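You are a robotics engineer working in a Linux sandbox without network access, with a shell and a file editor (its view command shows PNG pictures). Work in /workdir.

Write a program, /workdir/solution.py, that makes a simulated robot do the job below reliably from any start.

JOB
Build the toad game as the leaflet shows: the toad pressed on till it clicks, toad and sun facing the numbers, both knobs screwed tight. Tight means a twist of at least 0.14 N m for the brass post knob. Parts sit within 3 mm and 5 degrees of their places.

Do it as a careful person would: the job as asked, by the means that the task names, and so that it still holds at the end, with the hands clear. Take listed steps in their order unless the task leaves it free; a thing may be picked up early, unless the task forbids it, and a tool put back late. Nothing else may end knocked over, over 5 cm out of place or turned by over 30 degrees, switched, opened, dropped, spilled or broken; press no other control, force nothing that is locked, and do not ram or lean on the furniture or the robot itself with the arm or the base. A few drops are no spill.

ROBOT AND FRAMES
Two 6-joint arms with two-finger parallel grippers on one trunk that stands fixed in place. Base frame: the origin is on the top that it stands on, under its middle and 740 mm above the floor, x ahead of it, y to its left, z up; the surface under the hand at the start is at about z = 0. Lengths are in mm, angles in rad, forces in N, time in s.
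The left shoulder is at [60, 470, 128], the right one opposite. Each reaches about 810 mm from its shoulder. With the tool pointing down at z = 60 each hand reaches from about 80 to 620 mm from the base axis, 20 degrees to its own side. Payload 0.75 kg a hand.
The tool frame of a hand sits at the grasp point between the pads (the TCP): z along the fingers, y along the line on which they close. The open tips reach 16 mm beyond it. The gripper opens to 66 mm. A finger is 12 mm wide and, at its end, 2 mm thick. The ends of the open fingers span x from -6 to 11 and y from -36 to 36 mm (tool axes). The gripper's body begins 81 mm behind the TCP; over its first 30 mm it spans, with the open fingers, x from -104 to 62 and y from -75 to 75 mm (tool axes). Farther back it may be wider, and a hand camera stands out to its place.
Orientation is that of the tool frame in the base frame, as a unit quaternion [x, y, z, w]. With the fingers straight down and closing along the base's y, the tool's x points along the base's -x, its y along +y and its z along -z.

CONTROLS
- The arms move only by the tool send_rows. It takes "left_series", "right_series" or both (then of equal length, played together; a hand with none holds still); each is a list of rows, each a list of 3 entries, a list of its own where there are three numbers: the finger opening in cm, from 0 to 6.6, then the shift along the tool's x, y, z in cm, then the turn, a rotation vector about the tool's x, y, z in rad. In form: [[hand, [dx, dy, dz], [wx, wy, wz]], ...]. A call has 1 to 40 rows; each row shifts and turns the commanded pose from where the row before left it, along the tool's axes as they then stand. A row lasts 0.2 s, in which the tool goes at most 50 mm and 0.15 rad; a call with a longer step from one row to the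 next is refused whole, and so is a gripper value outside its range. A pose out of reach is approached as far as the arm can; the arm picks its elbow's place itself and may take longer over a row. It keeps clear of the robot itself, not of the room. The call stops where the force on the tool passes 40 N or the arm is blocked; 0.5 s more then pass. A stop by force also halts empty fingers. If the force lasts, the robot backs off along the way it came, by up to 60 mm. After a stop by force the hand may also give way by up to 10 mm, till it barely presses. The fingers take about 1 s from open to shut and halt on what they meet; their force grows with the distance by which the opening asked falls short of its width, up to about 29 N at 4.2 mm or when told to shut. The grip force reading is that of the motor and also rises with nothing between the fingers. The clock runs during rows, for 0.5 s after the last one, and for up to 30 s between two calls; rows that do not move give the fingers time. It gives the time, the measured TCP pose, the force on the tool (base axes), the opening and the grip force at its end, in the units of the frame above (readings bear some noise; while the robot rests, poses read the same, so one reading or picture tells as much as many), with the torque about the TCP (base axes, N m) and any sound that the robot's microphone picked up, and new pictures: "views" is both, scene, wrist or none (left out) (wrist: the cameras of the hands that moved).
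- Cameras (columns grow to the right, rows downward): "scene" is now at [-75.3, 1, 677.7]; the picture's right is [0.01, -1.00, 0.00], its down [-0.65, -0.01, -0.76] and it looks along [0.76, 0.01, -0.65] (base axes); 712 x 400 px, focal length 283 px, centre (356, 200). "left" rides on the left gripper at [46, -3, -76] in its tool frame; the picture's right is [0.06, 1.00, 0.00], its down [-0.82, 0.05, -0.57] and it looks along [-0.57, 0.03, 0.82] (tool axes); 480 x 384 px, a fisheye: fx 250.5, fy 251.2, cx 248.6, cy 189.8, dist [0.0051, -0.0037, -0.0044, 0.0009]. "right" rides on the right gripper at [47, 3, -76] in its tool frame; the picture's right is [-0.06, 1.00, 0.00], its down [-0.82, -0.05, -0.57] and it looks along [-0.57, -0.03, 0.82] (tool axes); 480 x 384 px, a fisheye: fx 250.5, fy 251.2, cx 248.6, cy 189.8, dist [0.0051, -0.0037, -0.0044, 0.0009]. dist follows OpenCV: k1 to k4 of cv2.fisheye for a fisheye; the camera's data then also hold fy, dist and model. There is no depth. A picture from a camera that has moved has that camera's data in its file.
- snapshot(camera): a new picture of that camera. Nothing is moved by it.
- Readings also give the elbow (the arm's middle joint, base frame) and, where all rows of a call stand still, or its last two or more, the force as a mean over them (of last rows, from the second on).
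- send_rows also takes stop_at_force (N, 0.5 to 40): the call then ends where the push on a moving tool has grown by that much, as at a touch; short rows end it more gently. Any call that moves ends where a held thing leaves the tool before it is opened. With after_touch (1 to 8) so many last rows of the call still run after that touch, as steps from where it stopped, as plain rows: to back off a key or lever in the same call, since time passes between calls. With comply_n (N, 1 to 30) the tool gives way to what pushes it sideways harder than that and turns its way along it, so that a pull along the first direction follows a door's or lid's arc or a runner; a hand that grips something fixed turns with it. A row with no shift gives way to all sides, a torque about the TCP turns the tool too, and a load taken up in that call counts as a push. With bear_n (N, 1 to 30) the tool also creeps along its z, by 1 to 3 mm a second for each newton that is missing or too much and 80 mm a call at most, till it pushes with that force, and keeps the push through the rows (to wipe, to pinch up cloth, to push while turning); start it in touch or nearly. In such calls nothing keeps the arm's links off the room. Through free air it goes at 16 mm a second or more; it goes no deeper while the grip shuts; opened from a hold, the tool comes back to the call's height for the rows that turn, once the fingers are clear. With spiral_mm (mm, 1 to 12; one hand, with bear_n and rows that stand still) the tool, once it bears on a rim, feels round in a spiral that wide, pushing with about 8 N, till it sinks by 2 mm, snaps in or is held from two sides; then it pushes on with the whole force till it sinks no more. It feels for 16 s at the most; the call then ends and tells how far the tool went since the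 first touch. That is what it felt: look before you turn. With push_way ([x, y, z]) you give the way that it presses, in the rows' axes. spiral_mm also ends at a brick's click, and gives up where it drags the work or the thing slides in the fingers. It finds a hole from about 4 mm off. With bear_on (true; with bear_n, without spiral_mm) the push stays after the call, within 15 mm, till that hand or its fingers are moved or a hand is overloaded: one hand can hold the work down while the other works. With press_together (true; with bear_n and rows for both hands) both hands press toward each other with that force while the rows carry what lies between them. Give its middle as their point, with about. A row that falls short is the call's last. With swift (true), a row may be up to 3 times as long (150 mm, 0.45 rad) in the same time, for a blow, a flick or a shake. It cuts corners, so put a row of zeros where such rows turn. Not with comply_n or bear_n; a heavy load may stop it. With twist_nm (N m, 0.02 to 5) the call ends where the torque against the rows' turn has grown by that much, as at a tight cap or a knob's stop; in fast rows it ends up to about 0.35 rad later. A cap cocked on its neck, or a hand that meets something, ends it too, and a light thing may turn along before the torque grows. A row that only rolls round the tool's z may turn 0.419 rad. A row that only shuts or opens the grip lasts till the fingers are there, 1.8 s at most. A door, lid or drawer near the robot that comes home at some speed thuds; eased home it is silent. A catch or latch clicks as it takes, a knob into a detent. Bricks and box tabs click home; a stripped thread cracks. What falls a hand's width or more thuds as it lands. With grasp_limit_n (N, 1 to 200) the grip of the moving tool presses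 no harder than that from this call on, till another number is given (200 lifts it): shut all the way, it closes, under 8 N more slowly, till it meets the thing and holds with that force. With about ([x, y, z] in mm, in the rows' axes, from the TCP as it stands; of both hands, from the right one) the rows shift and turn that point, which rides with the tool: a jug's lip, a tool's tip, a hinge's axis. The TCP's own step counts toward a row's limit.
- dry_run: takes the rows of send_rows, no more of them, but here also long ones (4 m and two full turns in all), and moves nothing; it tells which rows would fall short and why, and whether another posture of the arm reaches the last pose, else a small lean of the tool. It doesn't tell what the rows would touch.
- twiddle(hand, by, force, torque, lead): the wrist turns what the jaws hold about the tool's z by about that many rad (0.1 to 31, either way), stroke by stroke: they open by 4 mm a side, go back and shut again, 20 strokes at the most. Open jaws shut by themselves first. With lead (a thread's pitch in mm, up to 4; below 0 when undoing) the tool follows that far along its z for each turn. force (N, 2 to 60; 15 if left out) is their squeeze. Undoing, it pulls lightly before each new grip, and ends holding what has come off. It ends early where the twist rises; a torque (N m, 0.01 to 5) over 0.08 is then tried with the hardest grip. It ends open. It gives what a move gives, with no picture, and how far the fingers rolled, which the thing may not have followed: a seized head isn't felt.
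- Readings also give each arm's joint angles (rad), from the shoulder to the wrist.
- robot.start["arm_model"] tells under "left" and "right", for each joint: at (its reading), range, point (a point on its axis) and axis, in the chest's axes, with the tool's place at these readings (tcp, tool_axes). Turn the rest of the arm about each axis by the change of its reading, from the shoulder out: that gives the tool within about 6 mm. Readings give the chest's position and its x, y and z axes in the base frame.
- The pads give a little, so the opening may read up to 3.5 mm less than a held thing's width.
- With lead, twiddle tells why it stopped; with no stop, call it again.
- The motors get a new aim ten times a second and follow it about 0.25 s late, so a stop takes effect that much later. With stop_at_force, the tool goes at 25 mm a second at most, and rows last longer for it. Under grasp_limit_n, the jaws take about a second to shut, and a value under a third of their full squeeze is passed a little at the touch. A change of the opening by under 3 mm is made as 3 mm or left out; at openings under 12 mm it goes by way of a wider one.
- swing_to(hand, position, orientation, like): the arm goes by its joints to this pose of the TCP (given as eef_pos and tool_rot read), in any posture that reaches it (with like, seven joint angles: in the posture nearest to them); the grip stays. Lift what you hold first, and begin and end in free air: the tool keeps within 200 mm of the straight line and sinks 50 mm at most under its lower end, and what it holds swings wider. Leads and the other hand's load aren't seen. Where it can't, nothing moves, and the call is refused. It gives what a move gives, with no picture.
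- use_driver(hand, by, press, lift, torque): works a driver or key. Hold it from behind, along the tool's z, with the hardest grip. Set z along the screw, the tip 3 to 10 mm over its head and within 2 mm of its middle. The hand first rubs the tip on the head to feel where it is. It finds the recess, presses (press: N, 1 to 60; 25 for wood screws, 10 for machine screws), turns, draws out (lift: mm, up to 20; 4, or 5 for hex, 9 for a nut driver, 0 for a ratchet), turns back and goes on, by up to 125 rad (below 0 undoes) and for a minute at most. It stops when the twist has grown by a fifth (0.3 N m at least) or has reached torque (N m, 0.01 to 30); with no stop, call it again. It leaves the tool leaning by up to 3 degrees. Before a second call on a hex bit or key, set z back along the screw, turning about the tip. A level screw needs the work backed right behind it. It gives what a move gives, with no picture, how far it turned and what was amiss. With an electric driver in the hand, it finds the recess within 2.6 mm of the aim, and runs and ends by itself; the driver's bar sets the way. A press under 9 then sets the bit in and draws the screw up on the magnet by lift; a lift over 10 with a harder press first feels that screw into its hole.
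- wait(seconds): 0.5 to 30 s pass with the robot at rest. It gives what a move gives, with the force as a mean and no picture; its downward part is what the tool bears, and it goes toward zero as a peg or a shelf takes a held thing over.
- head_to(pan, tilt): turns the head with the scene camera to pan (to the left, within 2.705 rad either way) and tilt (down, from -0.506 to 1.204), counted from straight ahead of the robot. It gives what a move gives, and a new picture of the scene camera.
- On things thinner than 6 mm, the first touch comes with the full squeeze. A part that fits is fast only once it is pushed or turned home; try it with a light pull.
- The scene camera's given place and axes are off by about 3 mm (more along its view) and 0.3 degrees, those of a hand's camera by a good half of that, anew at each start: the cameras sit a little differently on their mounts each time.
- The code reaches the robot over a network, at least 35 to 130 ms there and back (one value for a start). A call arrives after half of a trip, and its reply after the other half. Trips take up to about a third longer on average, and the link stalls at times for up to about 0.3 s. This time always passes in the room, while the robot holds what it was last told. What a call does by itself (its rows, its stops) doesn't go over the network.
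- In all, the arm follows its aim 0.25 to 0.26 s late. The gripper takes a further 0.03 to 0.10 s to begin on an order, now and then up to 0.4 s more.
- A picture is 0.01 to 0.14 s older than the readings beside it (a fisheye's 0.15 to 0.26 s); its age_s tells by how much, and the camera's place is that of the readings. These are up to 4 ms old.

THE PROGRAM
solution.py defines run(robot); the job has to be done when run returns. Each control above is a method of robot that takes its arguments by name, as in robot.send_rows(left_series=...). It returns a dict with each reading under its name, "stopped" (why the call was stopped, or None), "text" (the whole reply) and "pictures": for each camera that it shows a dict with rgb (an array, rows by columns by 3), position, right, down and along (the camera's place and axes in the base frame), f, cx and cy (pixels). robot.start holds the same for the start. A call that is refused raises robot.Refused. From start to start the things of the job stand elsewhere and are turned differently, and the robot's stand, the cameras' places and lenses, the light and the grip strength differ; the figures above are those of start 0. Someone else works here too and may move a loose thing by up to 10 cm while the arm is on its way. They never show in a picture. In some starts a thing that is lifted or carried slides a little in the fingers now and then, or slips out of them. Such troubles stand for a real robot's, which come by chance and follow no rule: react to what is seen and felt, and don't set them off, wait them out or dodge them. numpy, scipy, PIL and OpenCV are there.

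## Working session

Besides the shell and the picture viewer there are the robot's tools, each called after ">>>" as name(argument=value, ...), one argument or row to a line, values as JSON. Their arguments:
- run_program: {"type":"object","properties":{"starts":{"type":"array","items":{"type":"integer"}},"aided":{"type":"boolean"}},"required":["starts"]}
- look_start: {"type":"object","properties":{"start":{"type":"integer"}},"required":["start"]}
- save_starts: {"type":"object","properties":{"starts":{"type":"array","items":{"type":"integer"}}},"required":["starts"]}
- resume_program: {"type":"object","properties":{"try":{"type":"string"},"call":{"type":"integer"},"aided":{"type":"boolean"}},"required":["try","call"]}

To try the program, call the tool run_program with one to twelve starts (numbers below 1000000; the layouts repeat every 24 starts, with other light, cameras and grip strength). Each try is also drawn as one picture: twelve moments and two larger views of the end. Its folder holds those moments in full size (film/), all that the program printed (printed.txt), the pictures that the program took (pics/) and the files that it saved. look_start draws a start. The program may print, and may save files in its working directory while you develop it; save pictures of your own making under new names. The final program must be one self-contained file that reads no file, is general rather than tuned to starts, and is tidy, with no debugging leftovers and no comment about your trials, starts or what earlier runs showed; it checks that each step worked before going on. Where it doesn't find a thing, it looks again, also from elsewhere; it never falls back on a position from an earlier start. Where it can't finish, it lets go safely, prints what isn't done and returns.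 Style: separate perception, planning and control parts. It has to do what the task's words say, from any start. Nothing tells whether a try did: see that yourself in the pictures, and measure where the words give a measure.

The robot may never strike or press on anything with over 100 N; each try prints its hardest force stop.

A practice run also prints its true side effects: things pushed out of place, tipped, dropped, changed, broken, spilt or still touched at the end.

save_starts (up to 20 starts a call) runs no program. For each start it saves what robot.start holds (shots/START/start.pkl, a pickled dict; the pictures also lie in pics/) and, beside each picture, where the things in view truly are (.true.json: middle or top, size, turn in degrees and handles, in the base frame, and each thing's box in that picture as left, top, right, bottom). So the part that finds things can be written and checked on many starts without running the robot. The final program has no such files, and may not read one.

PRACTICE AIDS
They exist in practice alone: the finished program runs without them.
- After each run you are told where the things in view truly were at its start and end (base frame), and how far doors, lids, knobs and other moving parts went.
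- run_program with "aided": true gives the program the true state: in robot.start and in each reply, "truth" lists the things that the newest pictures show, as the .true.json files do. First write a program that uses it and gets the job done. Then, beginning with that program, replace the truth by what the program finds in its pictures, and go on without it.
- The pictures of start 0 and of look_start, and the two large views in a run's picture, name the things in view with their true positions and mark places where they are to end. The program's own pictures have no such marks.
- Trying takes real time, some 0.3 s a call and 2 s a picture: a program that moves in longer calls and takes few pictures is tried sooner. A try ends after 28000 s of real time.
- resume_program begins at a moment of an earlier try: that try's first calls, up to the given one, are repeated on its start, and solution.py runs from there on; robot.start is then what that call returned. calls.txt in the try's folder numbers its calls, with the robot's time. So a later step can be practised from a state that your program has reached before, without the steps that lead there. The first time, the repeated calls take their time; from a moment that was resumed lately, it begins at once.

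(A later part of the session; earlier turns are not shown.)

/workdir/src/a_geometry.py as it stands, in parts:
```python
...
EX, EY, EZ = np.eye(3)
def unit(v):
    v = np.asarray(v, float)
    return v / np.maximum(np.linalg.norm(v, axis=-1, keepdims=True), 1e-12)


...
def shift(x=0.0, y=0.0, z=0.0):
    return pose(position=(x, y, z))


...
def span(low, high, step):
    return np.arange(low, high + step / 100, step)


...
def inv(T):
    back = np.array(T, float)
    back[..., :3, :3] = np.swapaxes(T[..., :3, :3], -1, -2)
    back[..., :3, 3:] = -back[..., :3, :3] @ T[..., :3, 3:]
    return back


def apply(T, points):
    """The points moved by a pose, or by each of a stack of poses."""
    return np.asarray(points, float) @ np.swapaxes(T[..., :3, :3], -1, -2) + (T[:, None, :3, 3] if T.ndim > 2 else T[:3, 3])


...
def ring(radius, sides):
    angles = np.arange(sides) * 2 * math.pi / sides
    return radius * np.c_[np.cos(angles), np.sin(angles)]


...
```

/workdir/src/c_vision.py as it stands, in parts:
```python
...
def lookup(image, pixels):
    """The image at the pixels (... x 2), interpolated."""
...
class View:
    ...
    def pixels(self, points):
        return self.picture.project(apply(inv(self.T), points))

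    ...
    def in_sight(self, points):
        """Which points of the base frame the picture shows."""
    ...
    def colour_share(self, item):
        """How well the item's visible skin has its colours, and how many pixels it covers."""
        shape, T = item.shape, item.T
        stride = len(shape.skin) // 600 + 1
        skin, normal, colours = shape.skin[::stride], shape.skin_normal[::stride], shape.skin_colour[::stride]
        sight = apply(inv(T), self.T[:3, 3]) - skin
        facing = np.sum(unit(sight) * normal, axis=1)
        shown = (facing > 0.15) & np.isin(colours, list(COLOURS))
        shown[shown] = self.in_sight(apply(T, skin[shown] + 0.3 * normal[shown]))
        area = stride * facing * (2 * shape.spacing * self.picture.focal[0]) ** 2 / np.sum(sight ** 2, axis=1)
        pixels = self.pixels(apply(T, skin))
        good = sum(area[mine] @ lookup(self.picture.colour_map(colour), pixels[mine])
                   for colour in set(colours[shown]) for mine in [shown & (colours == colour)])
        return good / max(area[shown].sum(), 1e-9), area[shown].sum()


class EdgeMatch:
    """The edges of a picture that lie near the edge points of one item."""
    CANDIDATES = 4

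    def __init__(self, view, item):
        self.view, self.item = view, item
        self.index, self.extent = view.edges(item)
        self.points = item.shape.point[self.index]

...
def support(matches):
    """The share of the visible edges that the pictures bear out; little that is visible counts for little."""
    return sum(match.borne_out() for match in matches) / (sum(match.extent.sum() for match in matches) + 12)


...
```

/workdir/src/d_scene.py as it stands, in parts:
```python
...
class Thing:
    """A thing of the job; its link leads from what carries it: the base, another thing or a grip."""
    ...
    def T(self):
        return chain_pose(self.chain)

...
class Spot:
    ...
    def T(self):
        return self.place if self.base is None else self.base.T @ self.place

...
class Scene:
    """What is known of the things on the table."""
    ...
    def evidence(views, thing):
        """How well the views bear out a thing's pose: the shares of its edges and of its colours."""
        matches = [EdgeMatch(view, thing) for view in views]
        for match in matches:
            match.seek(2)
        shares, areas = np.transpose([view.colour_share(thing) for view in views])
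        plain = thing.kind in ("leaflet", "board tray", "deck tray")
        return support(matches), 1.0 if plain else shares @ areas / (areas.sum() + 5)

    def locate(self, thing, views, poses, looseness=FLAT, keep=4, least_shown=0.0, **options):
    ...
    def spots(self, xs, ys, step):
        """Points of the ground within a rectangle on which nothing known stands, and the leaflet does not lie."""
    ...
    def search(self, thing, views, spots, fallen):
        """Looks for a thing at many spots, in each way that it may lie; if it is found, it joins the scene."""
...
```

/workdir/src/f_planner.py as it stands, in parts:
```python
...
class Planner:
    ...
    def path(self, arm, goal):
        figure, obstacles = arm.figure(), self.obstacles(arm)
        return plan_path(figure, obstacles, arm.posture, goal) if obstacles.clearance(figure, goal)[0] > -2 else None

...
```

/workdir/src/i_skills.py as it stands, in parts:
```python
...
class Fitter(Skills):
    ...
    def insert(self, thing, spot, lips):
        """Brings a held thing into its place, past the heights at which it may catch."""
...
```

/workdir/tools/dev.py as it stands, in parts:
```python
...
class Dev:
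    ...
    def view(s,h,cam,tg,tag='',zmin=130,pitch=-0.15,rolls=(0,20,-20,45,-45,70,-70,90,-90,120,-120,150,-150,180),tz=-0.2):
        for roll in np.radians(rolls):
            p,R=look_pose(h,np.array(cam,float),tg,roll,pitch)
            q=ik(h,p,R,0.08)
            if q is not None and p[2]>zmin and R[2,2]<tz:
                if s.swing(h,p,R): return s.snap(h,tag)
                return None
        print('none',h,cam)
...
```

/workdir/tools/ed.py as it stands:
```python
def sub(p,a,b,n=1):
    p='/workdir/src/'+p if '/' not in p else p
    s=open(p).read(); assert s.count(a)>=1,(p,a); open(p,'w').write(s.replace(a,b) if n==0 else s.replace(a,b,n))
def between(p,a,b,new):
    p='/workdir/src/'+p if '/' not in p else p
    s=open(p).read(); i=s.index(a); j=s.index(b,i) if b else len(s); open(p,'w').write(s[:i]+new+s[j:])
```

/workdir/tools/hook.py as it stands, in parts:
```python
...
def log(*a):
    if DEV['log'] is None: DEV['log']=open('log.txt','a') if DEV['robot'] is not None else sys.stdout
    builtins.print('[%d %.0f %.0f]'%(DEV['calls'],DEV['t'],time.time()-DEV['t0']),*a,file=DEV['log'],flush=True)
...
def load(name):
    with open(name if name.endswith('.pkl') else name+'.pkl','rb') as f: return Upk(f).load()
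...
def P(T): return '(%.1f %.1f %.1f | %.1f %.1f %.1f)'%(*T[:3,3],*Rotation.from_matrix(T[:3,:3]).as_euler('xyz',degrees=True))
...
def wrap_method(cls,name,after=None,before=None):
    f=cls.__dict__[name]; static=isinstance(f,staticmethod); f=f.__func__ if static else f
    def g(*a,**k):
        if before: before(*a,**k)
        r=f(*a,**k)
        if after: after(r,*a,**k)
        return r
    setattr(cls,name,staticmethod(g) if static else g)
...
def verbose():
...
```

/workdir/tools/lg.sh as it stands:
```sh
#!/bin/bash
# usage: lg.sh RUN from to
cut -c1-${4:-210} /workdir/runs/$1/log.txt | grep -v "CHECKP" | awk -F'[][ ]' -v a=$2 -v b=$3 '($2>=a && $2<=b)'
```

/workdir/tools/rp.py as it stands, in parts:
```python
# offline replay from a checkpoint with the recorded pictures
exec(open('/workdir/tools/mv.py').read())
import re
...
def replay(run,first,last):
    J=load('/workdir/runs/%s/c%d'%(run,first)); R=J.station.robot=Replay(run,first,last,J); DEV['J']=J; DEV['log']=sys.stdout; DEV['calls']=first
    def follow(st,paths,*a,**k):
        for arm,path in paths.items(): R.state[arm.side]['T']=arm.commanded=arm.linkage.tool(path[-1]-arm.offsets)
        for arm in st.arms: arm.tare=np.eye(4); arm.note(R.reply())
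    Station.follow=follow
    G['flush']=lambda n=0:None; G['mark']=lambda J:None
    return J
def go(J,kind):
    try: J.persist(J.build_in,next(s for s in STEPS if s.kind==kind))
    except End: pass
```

View /workdir/view/a.png

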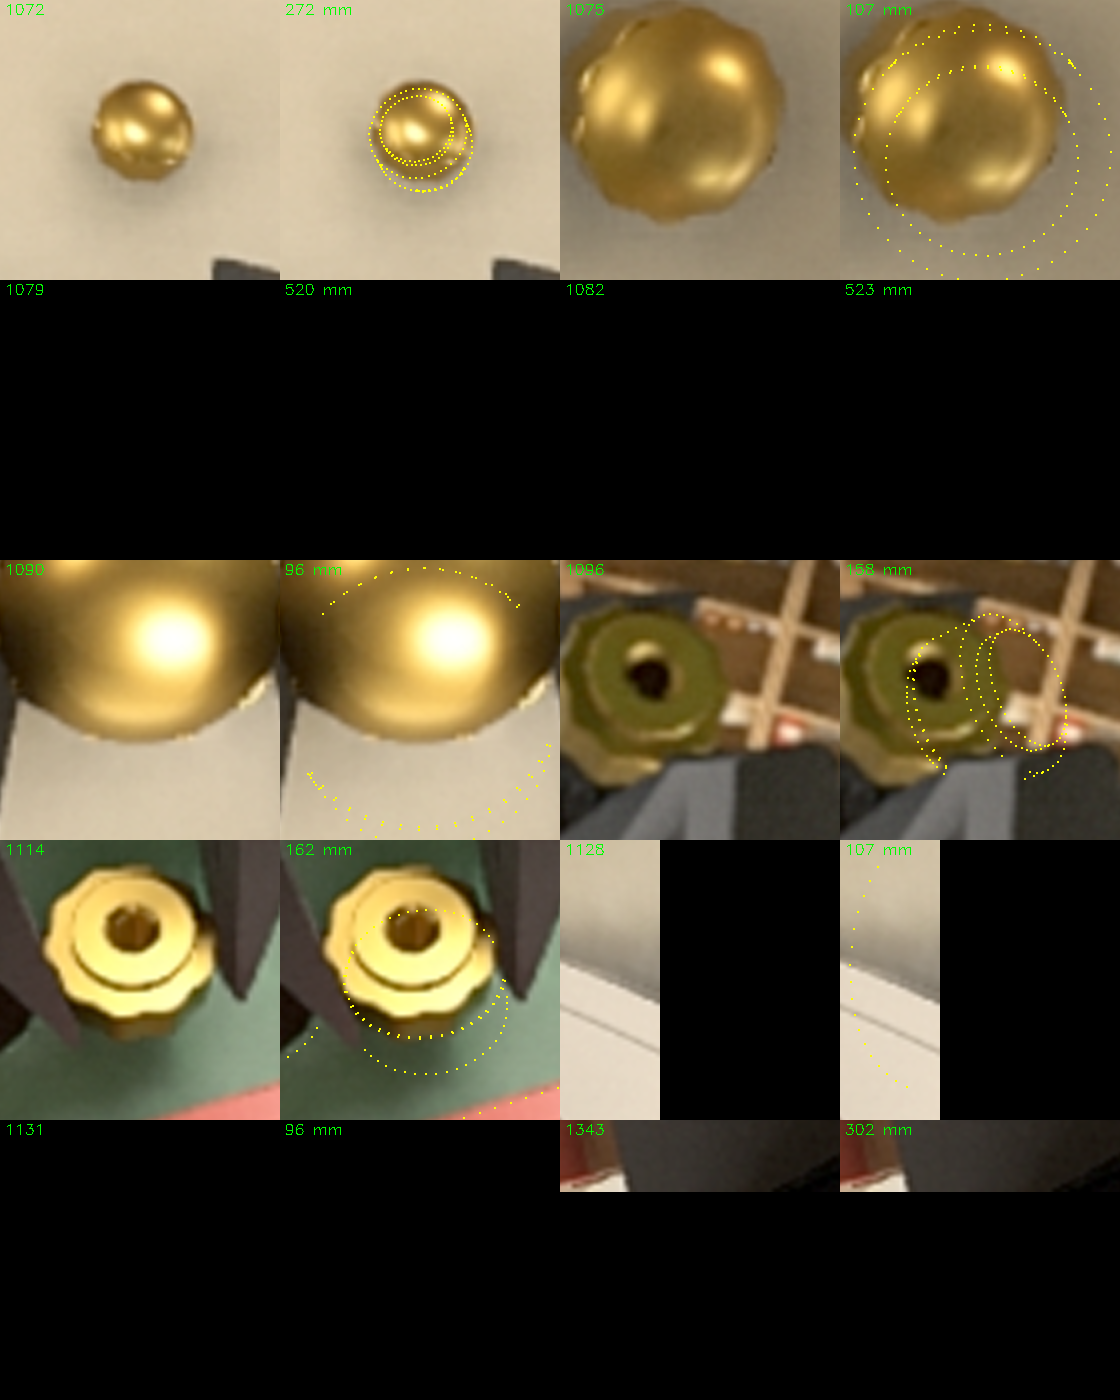

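```bash
cd /workdir; cat > /tmp/e.py <<'E'
import sys; sys.path.insert(0,'/workdir/tools')
from ed import *
sub('c_vision.py','''        return good / max(area[shown].sum(), 1e-9), area[shown].sum()
''','''        return good / max(area[shown].sum(), 1e-9), area[shown].sum()

    def bore_shows(self, knob):
        """1 if a knob's bore is turned to the camera and shows dark, -1 if it fails to show, and 0 if it is hidden."""
        if unit(apply(inv(knob.T), self.T[:3, 3]))[2] > -0.45 or not self.in_sight(apply(knob.T, [-EZ]))[0]:
            return 0
        middles = np.array(list(itertools.product(span(-3, 3, 1.5), repeat=2)))
        rings = np.pad(middles[:, None, None] + [ring(1.5, 8), ring(6.5, 8)], ((0, 0), (0, 0), (0, 0), (0, 1)))
        light = lookup(self.picture.tone, self.pixels(apply(knob.T, rings)))[..., 0]
        return 1 if np.min(np.median(light[:, 0], axis=1) / np.percentile(light[:, 1], 25, axis=1)) < 0.75 else -1
''')
sub('d_scene.py','''        return support(matches), 1.0 if plain else shares @ areas / (areas.sum() + 5)
''','''        bore = np.sign(sum(view.bore_shows(thing) for view in views)) if thing.kind == "knob" else 0
        return support(matches), 1.0 if plain else shares @ areas / (areas.sum() + 5) + 0.6 * bore
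''')
E
python3 /tmp/e.py; cat > /tmp/a4.py <<'E'
exec(open('/workdir/tools/rp.py').read()); verbose()
def dbg(r,s,k):
    if r:
        middles = np.array(list(itertools.product(span(-3, 3, 1.5), repeat=2)))
        rings = np.pad(middles[:, None, None] + [ring(1.5, 8), ring(6.5, 8)], ((0, 0), (0, 0), (0, 0), (0, 1)))
        light = lookup(s.picture.tone, s.pixels(apply(k.T, rings)))[..., 0]
        log('   bore',r,P(k.T),round(np.min(np.median(light[:, 0], axis=1) / np.percentile(light[:, 1], 25, axis=1)),2))
wrap_method(View,'bore_shows',dbg)
J=replay('052_start180',1061,1082); go(J,'knob')
print('--- upside down on the deck')
vs=[load('/workdir/runs/052_start180/v%d'%n) for n in (1128,)]
for v in vs:
    ks=[t for t in v.items if isinstance(t,Thing) and t.kind=='knob']; print([P(k.T) for k in ks])
    sc=Scene(); sc.things=[t for t in v.items if isinstance(t,Thing) and (t.kind!='knob' or t.link.pinned)]; v.items=[i for i in v.items if i not in ks or i.link.pinned]
    k=Thing('knob',shift(419,-72,66)); sc.search(k,[v],sc.spots((360,480),(-130,-10),5),True)
E
python3 /tmp/a4.py 2>&1 | cut -c1-150 | awk 'NR<14 || !/bore/ || NR%6==0'
```

```text
[1061 0 0] ===== build_in knob
[1063 0 1] table [('cabinet', 0.94), ('deck tray', 0.94), ('leaflet', 0.77), ('board tray', 0.92)]
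[1063 0 1] ROUTE knob right fit 2.3 pad[-3 -1 12] lean0 w25 (328.2 -107.6 106.0 | -0.0 -0.0 29.1) None
[1067 0 1] sight knob False [0.04 0.  ] (529.8 -447.1 0.3 | -0.3 3.1 -0.4) 
[1067 0 1] PRINT Trouble: the knob is not where it was.
[1067] Trouble: the knob is not where it was.
[1068 0 2] table [('cabinet', 0.93), ('deck tray', 0.94), ('leaflet', 0.75), ('board tray', 0.92)]
[1072 0 3]    bore -1 (605.6 -577.7 18.8 | -179.1 0.5 -79.9) 0.97
[1072 0 3]    bore -1 (514.3 -578.3 19.8 | -179.4 0.4 140.1) 1.02
[1072 0 3]    bore -1 (441.8 -577.6 17.6 | -179.6 -7.9 89.9) 0.98
[1072 0 3]    bore -1 (541.3 -577.7 19.6 | 180.0 1.1 69.9) 0.96
[1072 0 3]    bore 1 (487.0 -578.2 18.2 | -177.0 3.0 -59.8) 0.7
[1072 0 3]    bore -1 (415.0 -577.4 18.2 | -174.3 -5.3 49.6) 0.99
[1072 0 4] search knob True (473.7 -492.8 0.0 | 0.0 0.0 -170.3) [0.87 0.88]
[1075 0 6]    bore -1 (444.0 -577.8 19.3 | -175.4 -6.3 59.4) 0.97
[1075 0 9] search knob True (471.0 -489.6 0.0 | 0.0 0.0 -165.5) [0.71 0.91]
[1075 0 10] ROUTE knob right fit 2.0 pad[ 3 -1 12] lean0 w25 (327.9 -107.2 106.0 | 0.0 0.0 29.0) None
[1079 0 10] sight knob True [0.89 0.93] (473.4 -491.4 0.0 | 0.0 -0.0 -165.5) 
[1082 0 10] sight knob True [0.87 0.95] (473.5 -491.4 0.0 | 0.0 -0.0 -165.4) 
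[1082 0 10] fingers 0 [24.1]
[1082 0 10] PRINT --- upside down on the deck
[1082] --- upside down on the deck
[1082 0 10] PRINT ['(332.0 139.9 106.0 | 0.0 0.0 14.4)', '(330.0 -110.8 133.3 | -0.6 0.3 -60.1)']
[1082] ['(332.0 139.9 106.0 | 0.0 0.0 14.4)', '(330.0 -110.8 133.3 | -0.6 0.3 -60.1)']
[1082 0 11]    bore -1 (416.1 -80.9 80.8 | 154.9 67.9 -140.6) 0.96
[1082 0 13] search knob True (419.5 -73.9 83.5 | 175.8 0.5 -140.1) [0.84 1.51]
```

```bash
cd /workdir; tools/lg.sh 052_start167 735 800 190; echo; tools/lg.sh 052_start173 830 900 190
```

```text
[735 1081 1467] sight sun board True [0.96 0.7 ] (401.8 279.8 5.0 | -0.0 0.0 87.7) 
[738 1085 1470] sight sun board True [0.96 0.79] (402.6 277.8 5.0 | -0.0 0.0 88.6) 
[742 1089 1474] settle miss left 1.7 [-0.7  0.7 -1.3] [-0.1 -0.3 -3.6] q [0.24 0.11 1.95 0.6  1.05 1.47] dq [-1.  3.  0. -3.  4.  1.] bias [-5. -3.  4.  2.  2. -4.]
[743 1091 1476] fingers 0 [5.0]
[746 1093 1480] sight sun board True [0.92 0.65] (401.4 276.4 30.7 | 0.1 0.9 88.4) 
[746 1093 1480] ROUTE sun board left fit 2.2 pad[ 1  0 89] lean29 w5 (330.6 -38.1 66.0 | 0.0 0.0 89.3) None
[751 1101 1492] sight sun board True [0.92 0.55] (329.6 -38.5 121.0 | 0.2 0.1 89.2) 
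[758 1118 1517] sight sun board True [0.78 0.81] (330.3 -37.2 116.3 | 0.0 -0.6 89.3) 
[758 1118 1517] observed 3 x 1.4..1.4 y 0.2..0.3 z 49.0..51.6 (-0.39 -0.12 -0.15 | 0.12 0.22 0.03) [0.87 0.89]
[764 1124 1526] watch x -0.4..-0.4 y -0.2..-0.1 z 43.0..43.5 | x -1.1..-1.1 y -0.4..-0.4 z 44.2..45.3 [0.78 0.82]
[765 1124 1528] slow swing 1.9
[769 1129 1533] watch x -0.4..-0.4 y -0.0..0.1 z 43.4..44.1 | x 0.2..0.2 y 0.4..0.4 z 42.4..42.8 [0.8  0.86]
[770 1129 1535] slow swing 2.1
[774 1135 1541] lowered (1.89 0.30 0.05 | 0.16 0.50 0.02) [ 2.6 -4.9  5.6]
[778 1137 1548] watch x -2.5..-2.5 y -0.1..0.2 z 32.9..35.0 | x -3.1..-3.0 y 0.0..0.3 z 31.5..35.5 [0.8  0.79]
[786 1145 1563] lowered (17.99 2.55 -13.20 | 0.94 3.54 0.79) [  5.7 -11.6  15.6]
[786 1145 1563] INSERTED sun board x -15.6..-15.2 y -0.1..1.0 z 11.1..25.6
[792 1150 1571] watch x -15.6..-15.2 y -0.1..1.0 z 11.1..25.6 | x -21.8..-20.9 y -1.9..-1.1 z 8.8..28.8 [0.65 0.62]
[792 1150 1572] sight sun board True [0.89 0.95] (330.6 -34.7 85.2 | -0.6 -9.8 89.3) x 2.5..5.9 y -0.1..0.0 z -0.5..39.0
[792 1150 1572] PRINT Trouble: the sun board does not sit in its place.
[793 1150 1574] table [('cabinet', 0.93), ('deck tray', 0.91), ('leaflet', 0.65), ('board tray', 0.91)]
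[793 1150 1574] ROUTE sun board right fit 1.2 pad[ 0  0 94] lean15 w6 (330.2 -38.4 66.0 | -0.0 0.0 89.4) None
[799 1175 1592] sight sun board True [0.94 0.83] (330.3 -34.6 87.2 | -0.5 -10.0 89.4) x 2.1..5.6 y 0.2..0.4 z 1.0..41.5

[832 1084 1627] settle miss left 2.8 [ 2.1 -0.3  2.1] [-0.4  0.  -4. ] q [0.9  0.27 1.3  0.2  1.29 2.49] dq [-3.  1. -8.  0.  1.  1.] bias [1. 2. 0. 0. 1. 1.]
[836 1087 1632] watch x 0.0..0.0 y -2.4..-1.5 z 44.6..45.7 | x -0.3..-0.2 y -3.0..-2.0 z 45.6..46.7 [0.88 0.88]
[837 1087 1634] slow swing 1.7
[846 1094 1644] watch x 0.4..0.4 y -0.4..-0.3 z 42.9..43.5 | x 0.0..0.0 y -1.5..-1.2 z 42.6..43.9 [0.84 0.88]
[847 1094 1646] slow swing 2.0
[853 1100 1652] watch x 0.7..0.7 y -0.1..-0.1 z 42.9..43.1 | x 0.4..0.4 y -0.0..0.3 z 43.1..43.9 [0.83 0.87]
[854 1100 1655] slow swing 2.3
[858 1106 1662] lowered (-0.77 0.09 0.73 | -0.05 0.05 0.16) [-0.3 -0.3  2.8]
[862 1108 1670] watch x 1.3..1.3 y 0.2..0.8 z 32.0..32.2 | x -1.9..-1.8 y 0.3..0.3 z 32.3..38.7 [0.91 0.72]
[872 1116 1689] watch x -0.4..-0.4 y -0.6..-0.6 z 43.1..43.2 | x -1.2..-1.2 y -1.2..-0.6 z 43.7..45.3 [0.92 0.92]
[873 1116 1692] slow swing 1.7
[877 1120 1699] lowered (0.31 -0.07 0.29 | 0.10 0.39 -0.24) [ 1.5 -0.6  2.2]
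[881 1122 1706] watch x -2.0..-1.9 y -1.1..-0.0 z 32.1..33.7 | x -3.1..-3.1 y -0.2..0.5 z 31.0..34.7 [0.87 0.72]
[889 1129 1727] lowered (3.94 -0.50 -7.65 | 0.31 0.99 0.17) [ 0.2 -0.5 13.6]
[889 1129 1727] INSERTED sun board x -3.3..-3.3 y -1.2..-0.9 z 4.1..8.1
[895 1134 1738] watch x -3.3..-3.3 y -1.2..-0.9 z 4.1..8.1 | x -1.8..-1.8 y -0.5..-0.5 z 3.1..5.5 [0.96 0.92]
[895 1134 1739] sight sun board True [0.96 0.92] (335.2 54.2 70.4 | 0.2 -0.4 92.8) x -1.0..-1.0 y -0.5..-0.4 z 3.6..5.2
[895 1134 1739] PRINT Trouble: the sun board does not sit in its place.
[896 1134 1741] table [('cabinet', 0.93), ('deck tray', 0.95), ('leaflet', 0.81), ('board tray', 0.92)]
[896 1134 1741] ROUTE sun board left fit 1.1 pad[ 0  0 94] lean15 w6 (334.5 55.3 66.0 | -0.0 0.0 92.7) None
[900 1139 1746] sight sun board True [0.96 0.97] (335.3 55.2 67.9 | 0.0 -1.1 92.8) x -0.2..-0.2 y -0.4..-0.2 z -0.3..4.1
```

```bash
cd /workdir; tools/lg.sh 052_start173 690 832 170 | grep -v "slow swing"; echo; tools/lg.sh 052_start173 900 960 170| grep -v "slow swing"
```

```text
[690 955 1389] table [('cabinet', 0.93), ('deck tray', 0.93), ('leaflet', 0.81), ('board tray', 0.93)]
[690 955 1389] ROUTE sun board left fit 0.9 pad[ 0  0 94] lean15 w6 (335.1 54.6 66.0 | -0.0 0.0 92.4) None
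[694 963 1396] sight sun board True [0.96 0.7 ] (396.2 355.5 5.0 | -0.0 -0.0 90.5) 
[697 965 1400] sight sun board True [0.96 0.82] (396.4 354.8 5.0 | -0.0 -0.0 91.0) 
[702 970 1405] fingers 0 [4.9]
[705 973 1411] sight sun board True [0.94 0.82] (397.6 354.1 28.9 | -0.4 0.4 91.0) 
[705 973 1411] ROUTE sun board left fit 0.8 pad[-1  0 94] lean15 w5 (335.1 54.6 66.0 | 0.0 0.0 92.4) None
[709 979 1421] sight sun board True [0.95 0.92] (335.1 55.6 119.4 | -0.0 0.1 92.5) 
[715 989 1438] sight sun board True [0.9  0.86] (335.0 55.9 120.7 | 0.3 -0.0 92.7) 
[715 989 1438] observed 3 x 2.1..2.1 y 0.1..0.5 z 54.6..54.8 (0.08 -0.35 1.00 | 0.08 -0.24 0.03) [0.92 0.83]
[723 996 1449] watch x 0.1..0.1 y -0.5..-0.1 z 43.5..43.6 | x 0.4..0.4 y -0.2..0.1 z 43.6..43.7 [0.88 0.92]
[728 1001 1455] lowered (0.19 0.61 -1.68 | -0.01 -0.02 0.03) [ 4.3 -5.6  0.6]
[732 1003 1463] watch x 0.3..0.3 y 0.6..0.7 z 34.6..34.7 | x -1.5..-1.5 y 0.3..0.4 z 37.3..40.9 [0.89 0.88]
[740 1009 1475] watch x 0.0..0.1 y -0.5..0.2 z 42.7..42.8 | x -1.4..-1.4 y -0.3..0.0 z 43.6..45.1 [0.93 0.91]
[745 1013 1485] watch x 0.4..0.4 y -0.2..0.5 z 42.4..43.0 | x 0.6..0.7 y 0.1..0.7 z 41.2..42.1 [0.77 0.94]
[750 1018 1497] lowered (1.48 0.36 -5.27 | 0.10 0.42 0.20) [ 3.2 -7.4  3.2]
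[754 1020 1503] watch x -0.9..-0.8 y -0.2..0.5 z 37.7..39.4 | x -1.0..-0.9 y -0.1..0.4 z 36.0..42.6 [0.83 0.91]
[761 1027 1520] settle miss left 1.2 [ 0.3 -0.6  0.8] [ 2.3 -2.9 10.4] q [0.93 0.34 1.2  0.13 1.41 2.53] dq [-1. -2.  2.  2. -6. -3.] bias [ 1.  2. -5.  2.  4. -0.]
[765 1029 1527] watch x -1.3..-1.2 y 0.1..0.5 z 43.1..44.6 | x -1.0..-1.0 y 0.6..1.1 z 43.1..44.4 [0.8  0.93]
[775 1037 1546] watch x -0.8..-0.8 y 1.2..1.5 z 42.8..43.0 | x -0.5..-0.5 y 1.6..1.6 z 43.4..44.1 [0.75 0.9 ]
[780 1042 1556] lowered (4.33 3.41 -6.04 | 0.38 0.79 0.40) [ 4.3 -9.2  5.9]
[784 1044 1562] watch x -4.2..-4.2 y 2.9..4.2 z 38.3..41.5 | x 5.2..6.3 y 1.0..4.8 z 23.5..44.7 [0.88 0.9 ]
[791 1051 1573] settle miss left 1.2 [ 0.   0.8 -0.2] [-3.8  5.8 -3.4] q [0.9  0.29 1.28 0.2  1.31 2.49] dq [-0.  1. -2. -2.  5. -1.] bias [ 2.  1.  1.  2. -1. -0.]
[795 1053 1578] watch x 1.2..1.2 y -1.0..-0.7 z 42.3..43.4 | x 3.5..3.7 y -0.3..-0.1 z 38.6..48.9 [0.93 0.83]
[803 1060 1585] settle miss left 2.3 [ 1.1 -1.4  0.5] [ 1.1 -0.9  1.1] q [0.89 0.26 1.34 0.23 1.24 2.46] dq [ -1.  -0.   1.   3. -10.  -3.] bias [ 2.  3.  0.  1.  2. -1.]
[807 1062 1590] watch x -2.4..-2.4 y -2.3..-2.3 z 42.5..44.7 | x -1.8..-1.8 y -2.2..-1.8 z 42.8..43.8 [0.94 0.81]
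[815 1069 1601] watch x 0.1..0.1 y -1.1..-0.8 z 42.7..42.8 | x -0.2..-0.2 y -1.2..-0.7 z 43.3..43.4 [0.95 0.83]
[820 1075 1609] lowered (1.16 -1.33 -1.93 | 0.09 0.51 -0.32) [ 1.1 -1.   4.2]
[824 1077 1616] watch x -1.3..-1.2 y -2.9..-1.5 z 34.2..36.3 | x -4.9..-4.6 y -2.6..0.1 z 29.4..40.3 [0.95 0.78]
[832 1084 1627] settle miss left 2.8 [ 2.1 -0.3  2.1] [-0.4  0.  -4. ] q [0.9  0.27 1.3  0.2  1.29 2.49] dq [-3.  1. -8.  0.  1.  1.] bias [1. 2. 0. 0. 1. 1.]

[900 1139 1746] sight sun board True [0.96 0.97] (335.3 55.2 67.9 | 0.0 -1.1 92.8) x -0.2..-0.2 y -0.4..-0.2 z -0.3..4.1
[903 1142 1749] sight sun board True [0.97 0.97] (335.7 55.4 67.8 | -0.2 -0.6 92.8) x 0.2..0.2 y -0.5..-0.4 z 0.6..3.0
[905 1145 1753] fingers 0 [5.2]
[908 1148 1761] sight sun board True [0.93 0.95] (337.2 52.6 119.0 | -0.4 0.4 93.0) x -2.7..-2.7 y -2.1..-1.2 z 52.2..53.8
[908 1148 1761] ROUTE sun board left fit 0.8 pad[-1  0 92] lean14 w5 (335.4 55.2 66.0 | 0.0 0.0 92.8) None
[911 1150 1765] sight sun board True [0.95 0.87] (336.2 54.3 119.1 | -0.2 0.1 92.9) x -0.9..-0.9 y -1.0..-0.6 z 52.9..53.2
[917 1164 1786] sight sun board True [0.84 0.84] (336.9 54.0 119.3 | -0.3 -0.3 92.7) x -0.9..-0.9 y -2.2..-1.5 z 52.7..53.8
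[917 1164 1786] observed 3 x -0.9..-0.9 y -2.2..-1.5 z 52.7..53.8 (-0.52 -0.38 2.06 | -0.07 0.44 0.02) [0.91 0.83]
[923 1170 1796] settle miss left 1.1 [ 0.5 -0.7  0.4] [ 5.5 -6.8  1.4] q [0.92 0.33 1.2  0.15 1.4  2.53] dq [ 1.  2. -4. -2. -0.  5.] bias [ 3.  3. -1. -1. -0.  5.]
[927 1172 1802] watch x -0.9..-0.8 y -1.1..-0.1 z 43.3..43.6 | x -0.5..-0.5 y -0.9..-0.1 z 43.5..43.9 [0.87 0.86]
[937 1180 1818] watch x -0.2..-0.2 y -0.7..-0.2 z 43.5..43.9 | x -0.5..-0.5 y -1.0..-0.5 z 43.7..44.0 [0.89 0.85]
[942 1184 1829] watch x 0.2..0.2 y 0.0..0.4 z 42.0..42.8 | x 0.6..0.7 y 0.1..0.5 z 41.6..42.3 [0.87 0.87]
[947 1190 1839] lowered (0.14 -0.34 -1.83 | -0.12 -0.08 -0.18) [ 3.6 -5.6  0.7]
[951 1192 1845] watch x 0.5..0.5 y -0.4..0.2 z 34.6..35.0 | x 0.2..0.2 y -0.1..0.3 z 34.5..35.0 [0.87 0.86]
[960 1200 1862] lowered (0.98 -0.20 -2.17 | -0.00 0.36 0.06) [ 1.3 -0.8 11. ]
[960 1200 1862] INSERTED sun board x -1.0..-1.0 y -0.3..-0.1 z -0.8..0.6
```

```bash
cd /workdir; for r in 052_start161 052_start170 052_start180 051_start160 050_start153 049_start122; do echo "== $r"; awk '/observed/&&p{f=1} /ROUTE sun board/{p=1;print} f&&/watch|lowered|observed|INSERTED/{print} /===== build_in side/{exit}' runs/$r/log.txt | cut -c1-150; done
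```

```text
== 052_start161
[741 1165 1676] ROUTE sun board left fit 2.9 pad[ 0  0 94] lean30 w6 (337.5 -52.3 66.0 | -0.0 0.0 91.0) None
[754 1186 1696] ROUTE sun board left fit 2.8 pad[-1  0 93] lean30 w5 (337.4 -52.4 66.0 | 0.0 -0.0 91.1) None
[765 1208 1731] observed 3 x 1.0..1.0 y -0.6..-0.1 z 56.1..56.1 (0.15 -0.02 0.75 | -0.10 -0.22 -0.01) [0.84 0.88]
[775 1221 1751] watch x -0.3..-0.3 y -0.2..-0.0 z 42.6..42.6 | x -0.6..-0.6 y -0.4..-0.0 z 42.6..42.8 [0.8  0.79]
[780 1226 1758] lowered (-0.67 0.07 0.42 | -0.09 -0.07 0.04) [ 7.2 -9.   1.5]
[784 1229 1765] watch x 0.5..0.5 y 0.0..0.4 z 32.2..32.4 | x 0.9..0.9 y 0.0..0.6 z 31.7..33.2 [0.85 0.81]
[792 1236 1780] lowered (0.36 0.55 -2.22 | 0.23 0.09 0.16) [ 1.7 -0.5  5.9]
[792 1236 1780] INSERTED sun board x 0.6..0.6 y 0.0..0.1 z -0.6..-0.2
[798 1241 1791] watch x 0.6..0.6 y 0.0..0.1 z -0.6..-0.2 | x 0.6..0.6 y 0.4..0.4 z 0.2..1.0 [0.86 0.85]
== 052_start170
[749 1191 1651] ROUTE sun board left fit 3.4 pad[ 0  0 94] lean30 w6 (371.3 -43.0 66.0 | 0.0 -0.0 90.1) None
[762 1209 1669] ROUTE sun board left fit 3.3 pad[-1  0 93] lean29 w5 (371.3 -43.0 66.0 | 0.0 0.0 90.1) None
[772 1228 1700] observed 3 x 0.7..0.8 y 0.1..1.8 z 52.2..54.1 (0.27 0.95 0.19 | 0.25 -0.10 0.18) [0.85 0.94]
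[782 1239 1716] watch x -0.6..-0.6 y -0.6..0.1 z 42.3..42.6 | x -0.6..-0.6 y -0.6..0.1 z 43.0..43.4 [0.73 0.84]
[787 1244 1723] lowered (2.33 0.34 -3.77 | 0.14 0.09 0.06) [ 5.7 -7.5  3. ]
[791 1247 1727] watch x -0.3..-0.3 y 0.0..0.1 z 37.3..37.6 | x -0.2..-0.2 y -0.1..0.2 z 37.3..37.6 [0.86 0.83]
[802 1256 1744] watch x 0.1..0.2 y -1.7..-0.7 z 42.7..42.8 | x 0.5..0.5 y -1.2..-0.3 z 43.1..43.3 [0.84 0.84]
[810 1263 1756] watch x -0.2..-0.2 y -0.0..0.1 z 43.7..44.2 | x -0.4..-0.4 y -0.3..0.1 z 44.5..45.3 [0.83 0.83]
[815 1268 1764] lowered (0.78 -0.18 -1.48 | 0.08 0.03 0.10) [ 7.6 -9.4  1.9]
[819 1271 1769] watch x 0.0..0.0 y -0.5..-0.3 z 34.6..34.7 | x -0.1..-0.1 y -0.4..0.0 z 34.4..34.5 [0.85 0.83]
[828 1279 1784] lowered (1.36 0.32 -2.44 | 0.19 0.27 0.46) [ 0.9 -1.3  2.7]
[828 1279 1784] INSERTED sun board x -0.4..-0.4 y -0.9..0.3 z -0.2..0.9
[834 1284 1795] watch x -0.4..-0.4 y -0.9..0.3 z -0.2..0.9 | x 0.0..0.0 y -0.3..0.0 z -0.3..-0.2 [0.91 0.88]
== 052_start180
[729 1049 1493] ROUTE sun board left fit 1.3 pad[ 0  0 94] lean15 w6 (333.5 17.4 66.0 | -0.0 -0.0 89.0) None
[745 1077 1520] ROUTE sun board left fit 1.2 pad[ 0  0 93] lean15 w5 (333.5 17.4 66.0 | 0.0 0.0 89.0) None
[756 1099 1556] observed 3 x 2.9..3.0 y -0.7..-0.2 z 54.5..56.7 (-0.11 -0.15 0.42 | 0.02 -0.40 -0.03) [0.91 0.88]
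[764 1107 1566] watch x 0.2..0.2 y -0.5..-0.1 z 42.3..42.5 | x -0.0..-0.0 y -0.1..-0.0 z 43.2..44.0 [0.86 0.84]
[769 1112 1572] lowered (-0.02 0.03 -0.70 | 0.28 -0.06 -0.03) [0.  0.1 1.5]
[773 1114 1576] watch x 0.3..0.3 y -0.6..-0.2 z 33.5..33.8 | x 0.5..0.5 y 0.3..1.2 z 32.4..33.3 [0.88 0.84]
[781 1121 1585] lowered (0.33 1.16 -2.19 | 0.11 0.43 0.13) [-2.4  5.   1.5]
[781 1121 1585] INSERTED sun board x -0.5..-0.5 y 0.7..1.1 z -1.1..0.6
[787 1126 1595] watch x -0.5..-0.5 y 0.7..1.1 z -1.1..0.6 | x 0.1..0.1 y 0.1..0.2 z -0.5..0.2 [0.9  0.85]
== 051_start160
[996 1323 1895] ROUTE sun board left fit 0.8 pad[ 0  0 94] lean15 w6 (331.2 73.9 66.0 | -0.0 0.0 90.1) None
[1009 1341 1911] ROUTE sun board left fit 0.8 pad[-1  0 94] lean15 w5 (331.2 73.9 66.0 | 0.0 0.0 90.1) None
[1020 1359 1933] observed 3 x 0.8..0.9 y -2.1..0.1 z 57.4..58.0 (0.10 0.10 1.10 | 0.11 -0.42 0.21) [0.89 0.87]
[1029 1368 1943] watch x -0.3..-0.3 y -0.5..-0.0 z 42.7..42.8 | x -0.1..-0.1 y -0.4..-0.1 z 43.2..43.6 [0.87 0.68]
[1034 1373 1950] lowered (-0.78 -0.01 -1.23 | 0.06 0.02 0.23) [ 2.4 -1.8  1.8]
[1038 1375 1956] watch x 1.0..1.1 y -0.6..0.2 z 33.9..34.0 | x 1.3..1.3 y -0.7..0.5 z 32.6..32.7 [0.86 0.7 ]
[1046 1382 1968] lowered (0.72 0.10 -2.18 | 0.42 -0.03 0.22) [1.6 0.7 7.1]
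[1046 1382 1968] INSERTED sun board x -0.1..-0.1 y -0.9..-0.5 z -0.3..-0.1
[1052 1387 1976] watch x -0.1..-0.1 y -0.9..-0.5 z -0.3..-0.1 | x -0.0..-0.0 y -0.4..-0.2 z -0.0..0.2 [0.88 0.9 ]
== 050_start153
[714 1149 1502] ROUTE sun board left fit 0.8 pad[ 0  0 94] lean15 w6 (327.2 73.1 66.0 | -0.0 0.0 93.0) None
[729 1174 1521] ROUTE sun board left fit 0.8 pad[ 0  0 94] lean15 w6 (327.3 72.8 66.0 | -0.0 0.0 92.9) None
[743 1194 1538] ROUTE sun board left fit 0.7 pad[ 0  0 94] lean14 w5 (327.3 72.8 66.0 | 0.0 0.0 92.9) None
[753 1212 1559] observed 3 x 1.1..1.1 y -1.2..-0.2 z 53.1..56.3 (0.40 -0.04 0.65 | -0.03 -0.36 0.11) [0.92 0.87]
[763 1222 1571] watch x -0.6..-0.6 y -1.0..-0.3 z 43.6..44.3 | x -0.5..-0.5 y -1.0..-0.4 z 44.0..44.9 [0.91 0.83]
[768 1227 1578] watch x -0.2..-0.2 y -0.4..-0.3 z 42.7..43.5 | x -0.1..-0.1 y -0.5..-0.0 z 41.6..42.0 [0.91 0.75]
[773 1234 1584] lowered (-1.11 -0.22 1.33 | 0.03 -0.23 -0.08) [ 0.3 -1.7  2.5]
[777 1236 1591] watch x 1.1..1.1 y -0.4..-0.1 z 30.9..31.9 | x 2.2..2.3 y -0.1..0.4 z 29.7..33.7 [0.91 0.82]
[785 1244 1600] lowered (1.35 -0.34 -2.98 | 0.00 0.01 0.41) [ 1.8 -0.8 10.7]
[785 1244 1600] INSERTED sun board x -0.5..-0.5 y -1.3..0.3 z 0.7..0.8
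[791 1249 1608] watch x -0.5..-0.5 y -1.3..0.3 z 0.7..0.8 | x 0.9..0.9 y -0.4..-0.1 z -0.9..1.9 [0.91 0.95]
== 049_start122
```

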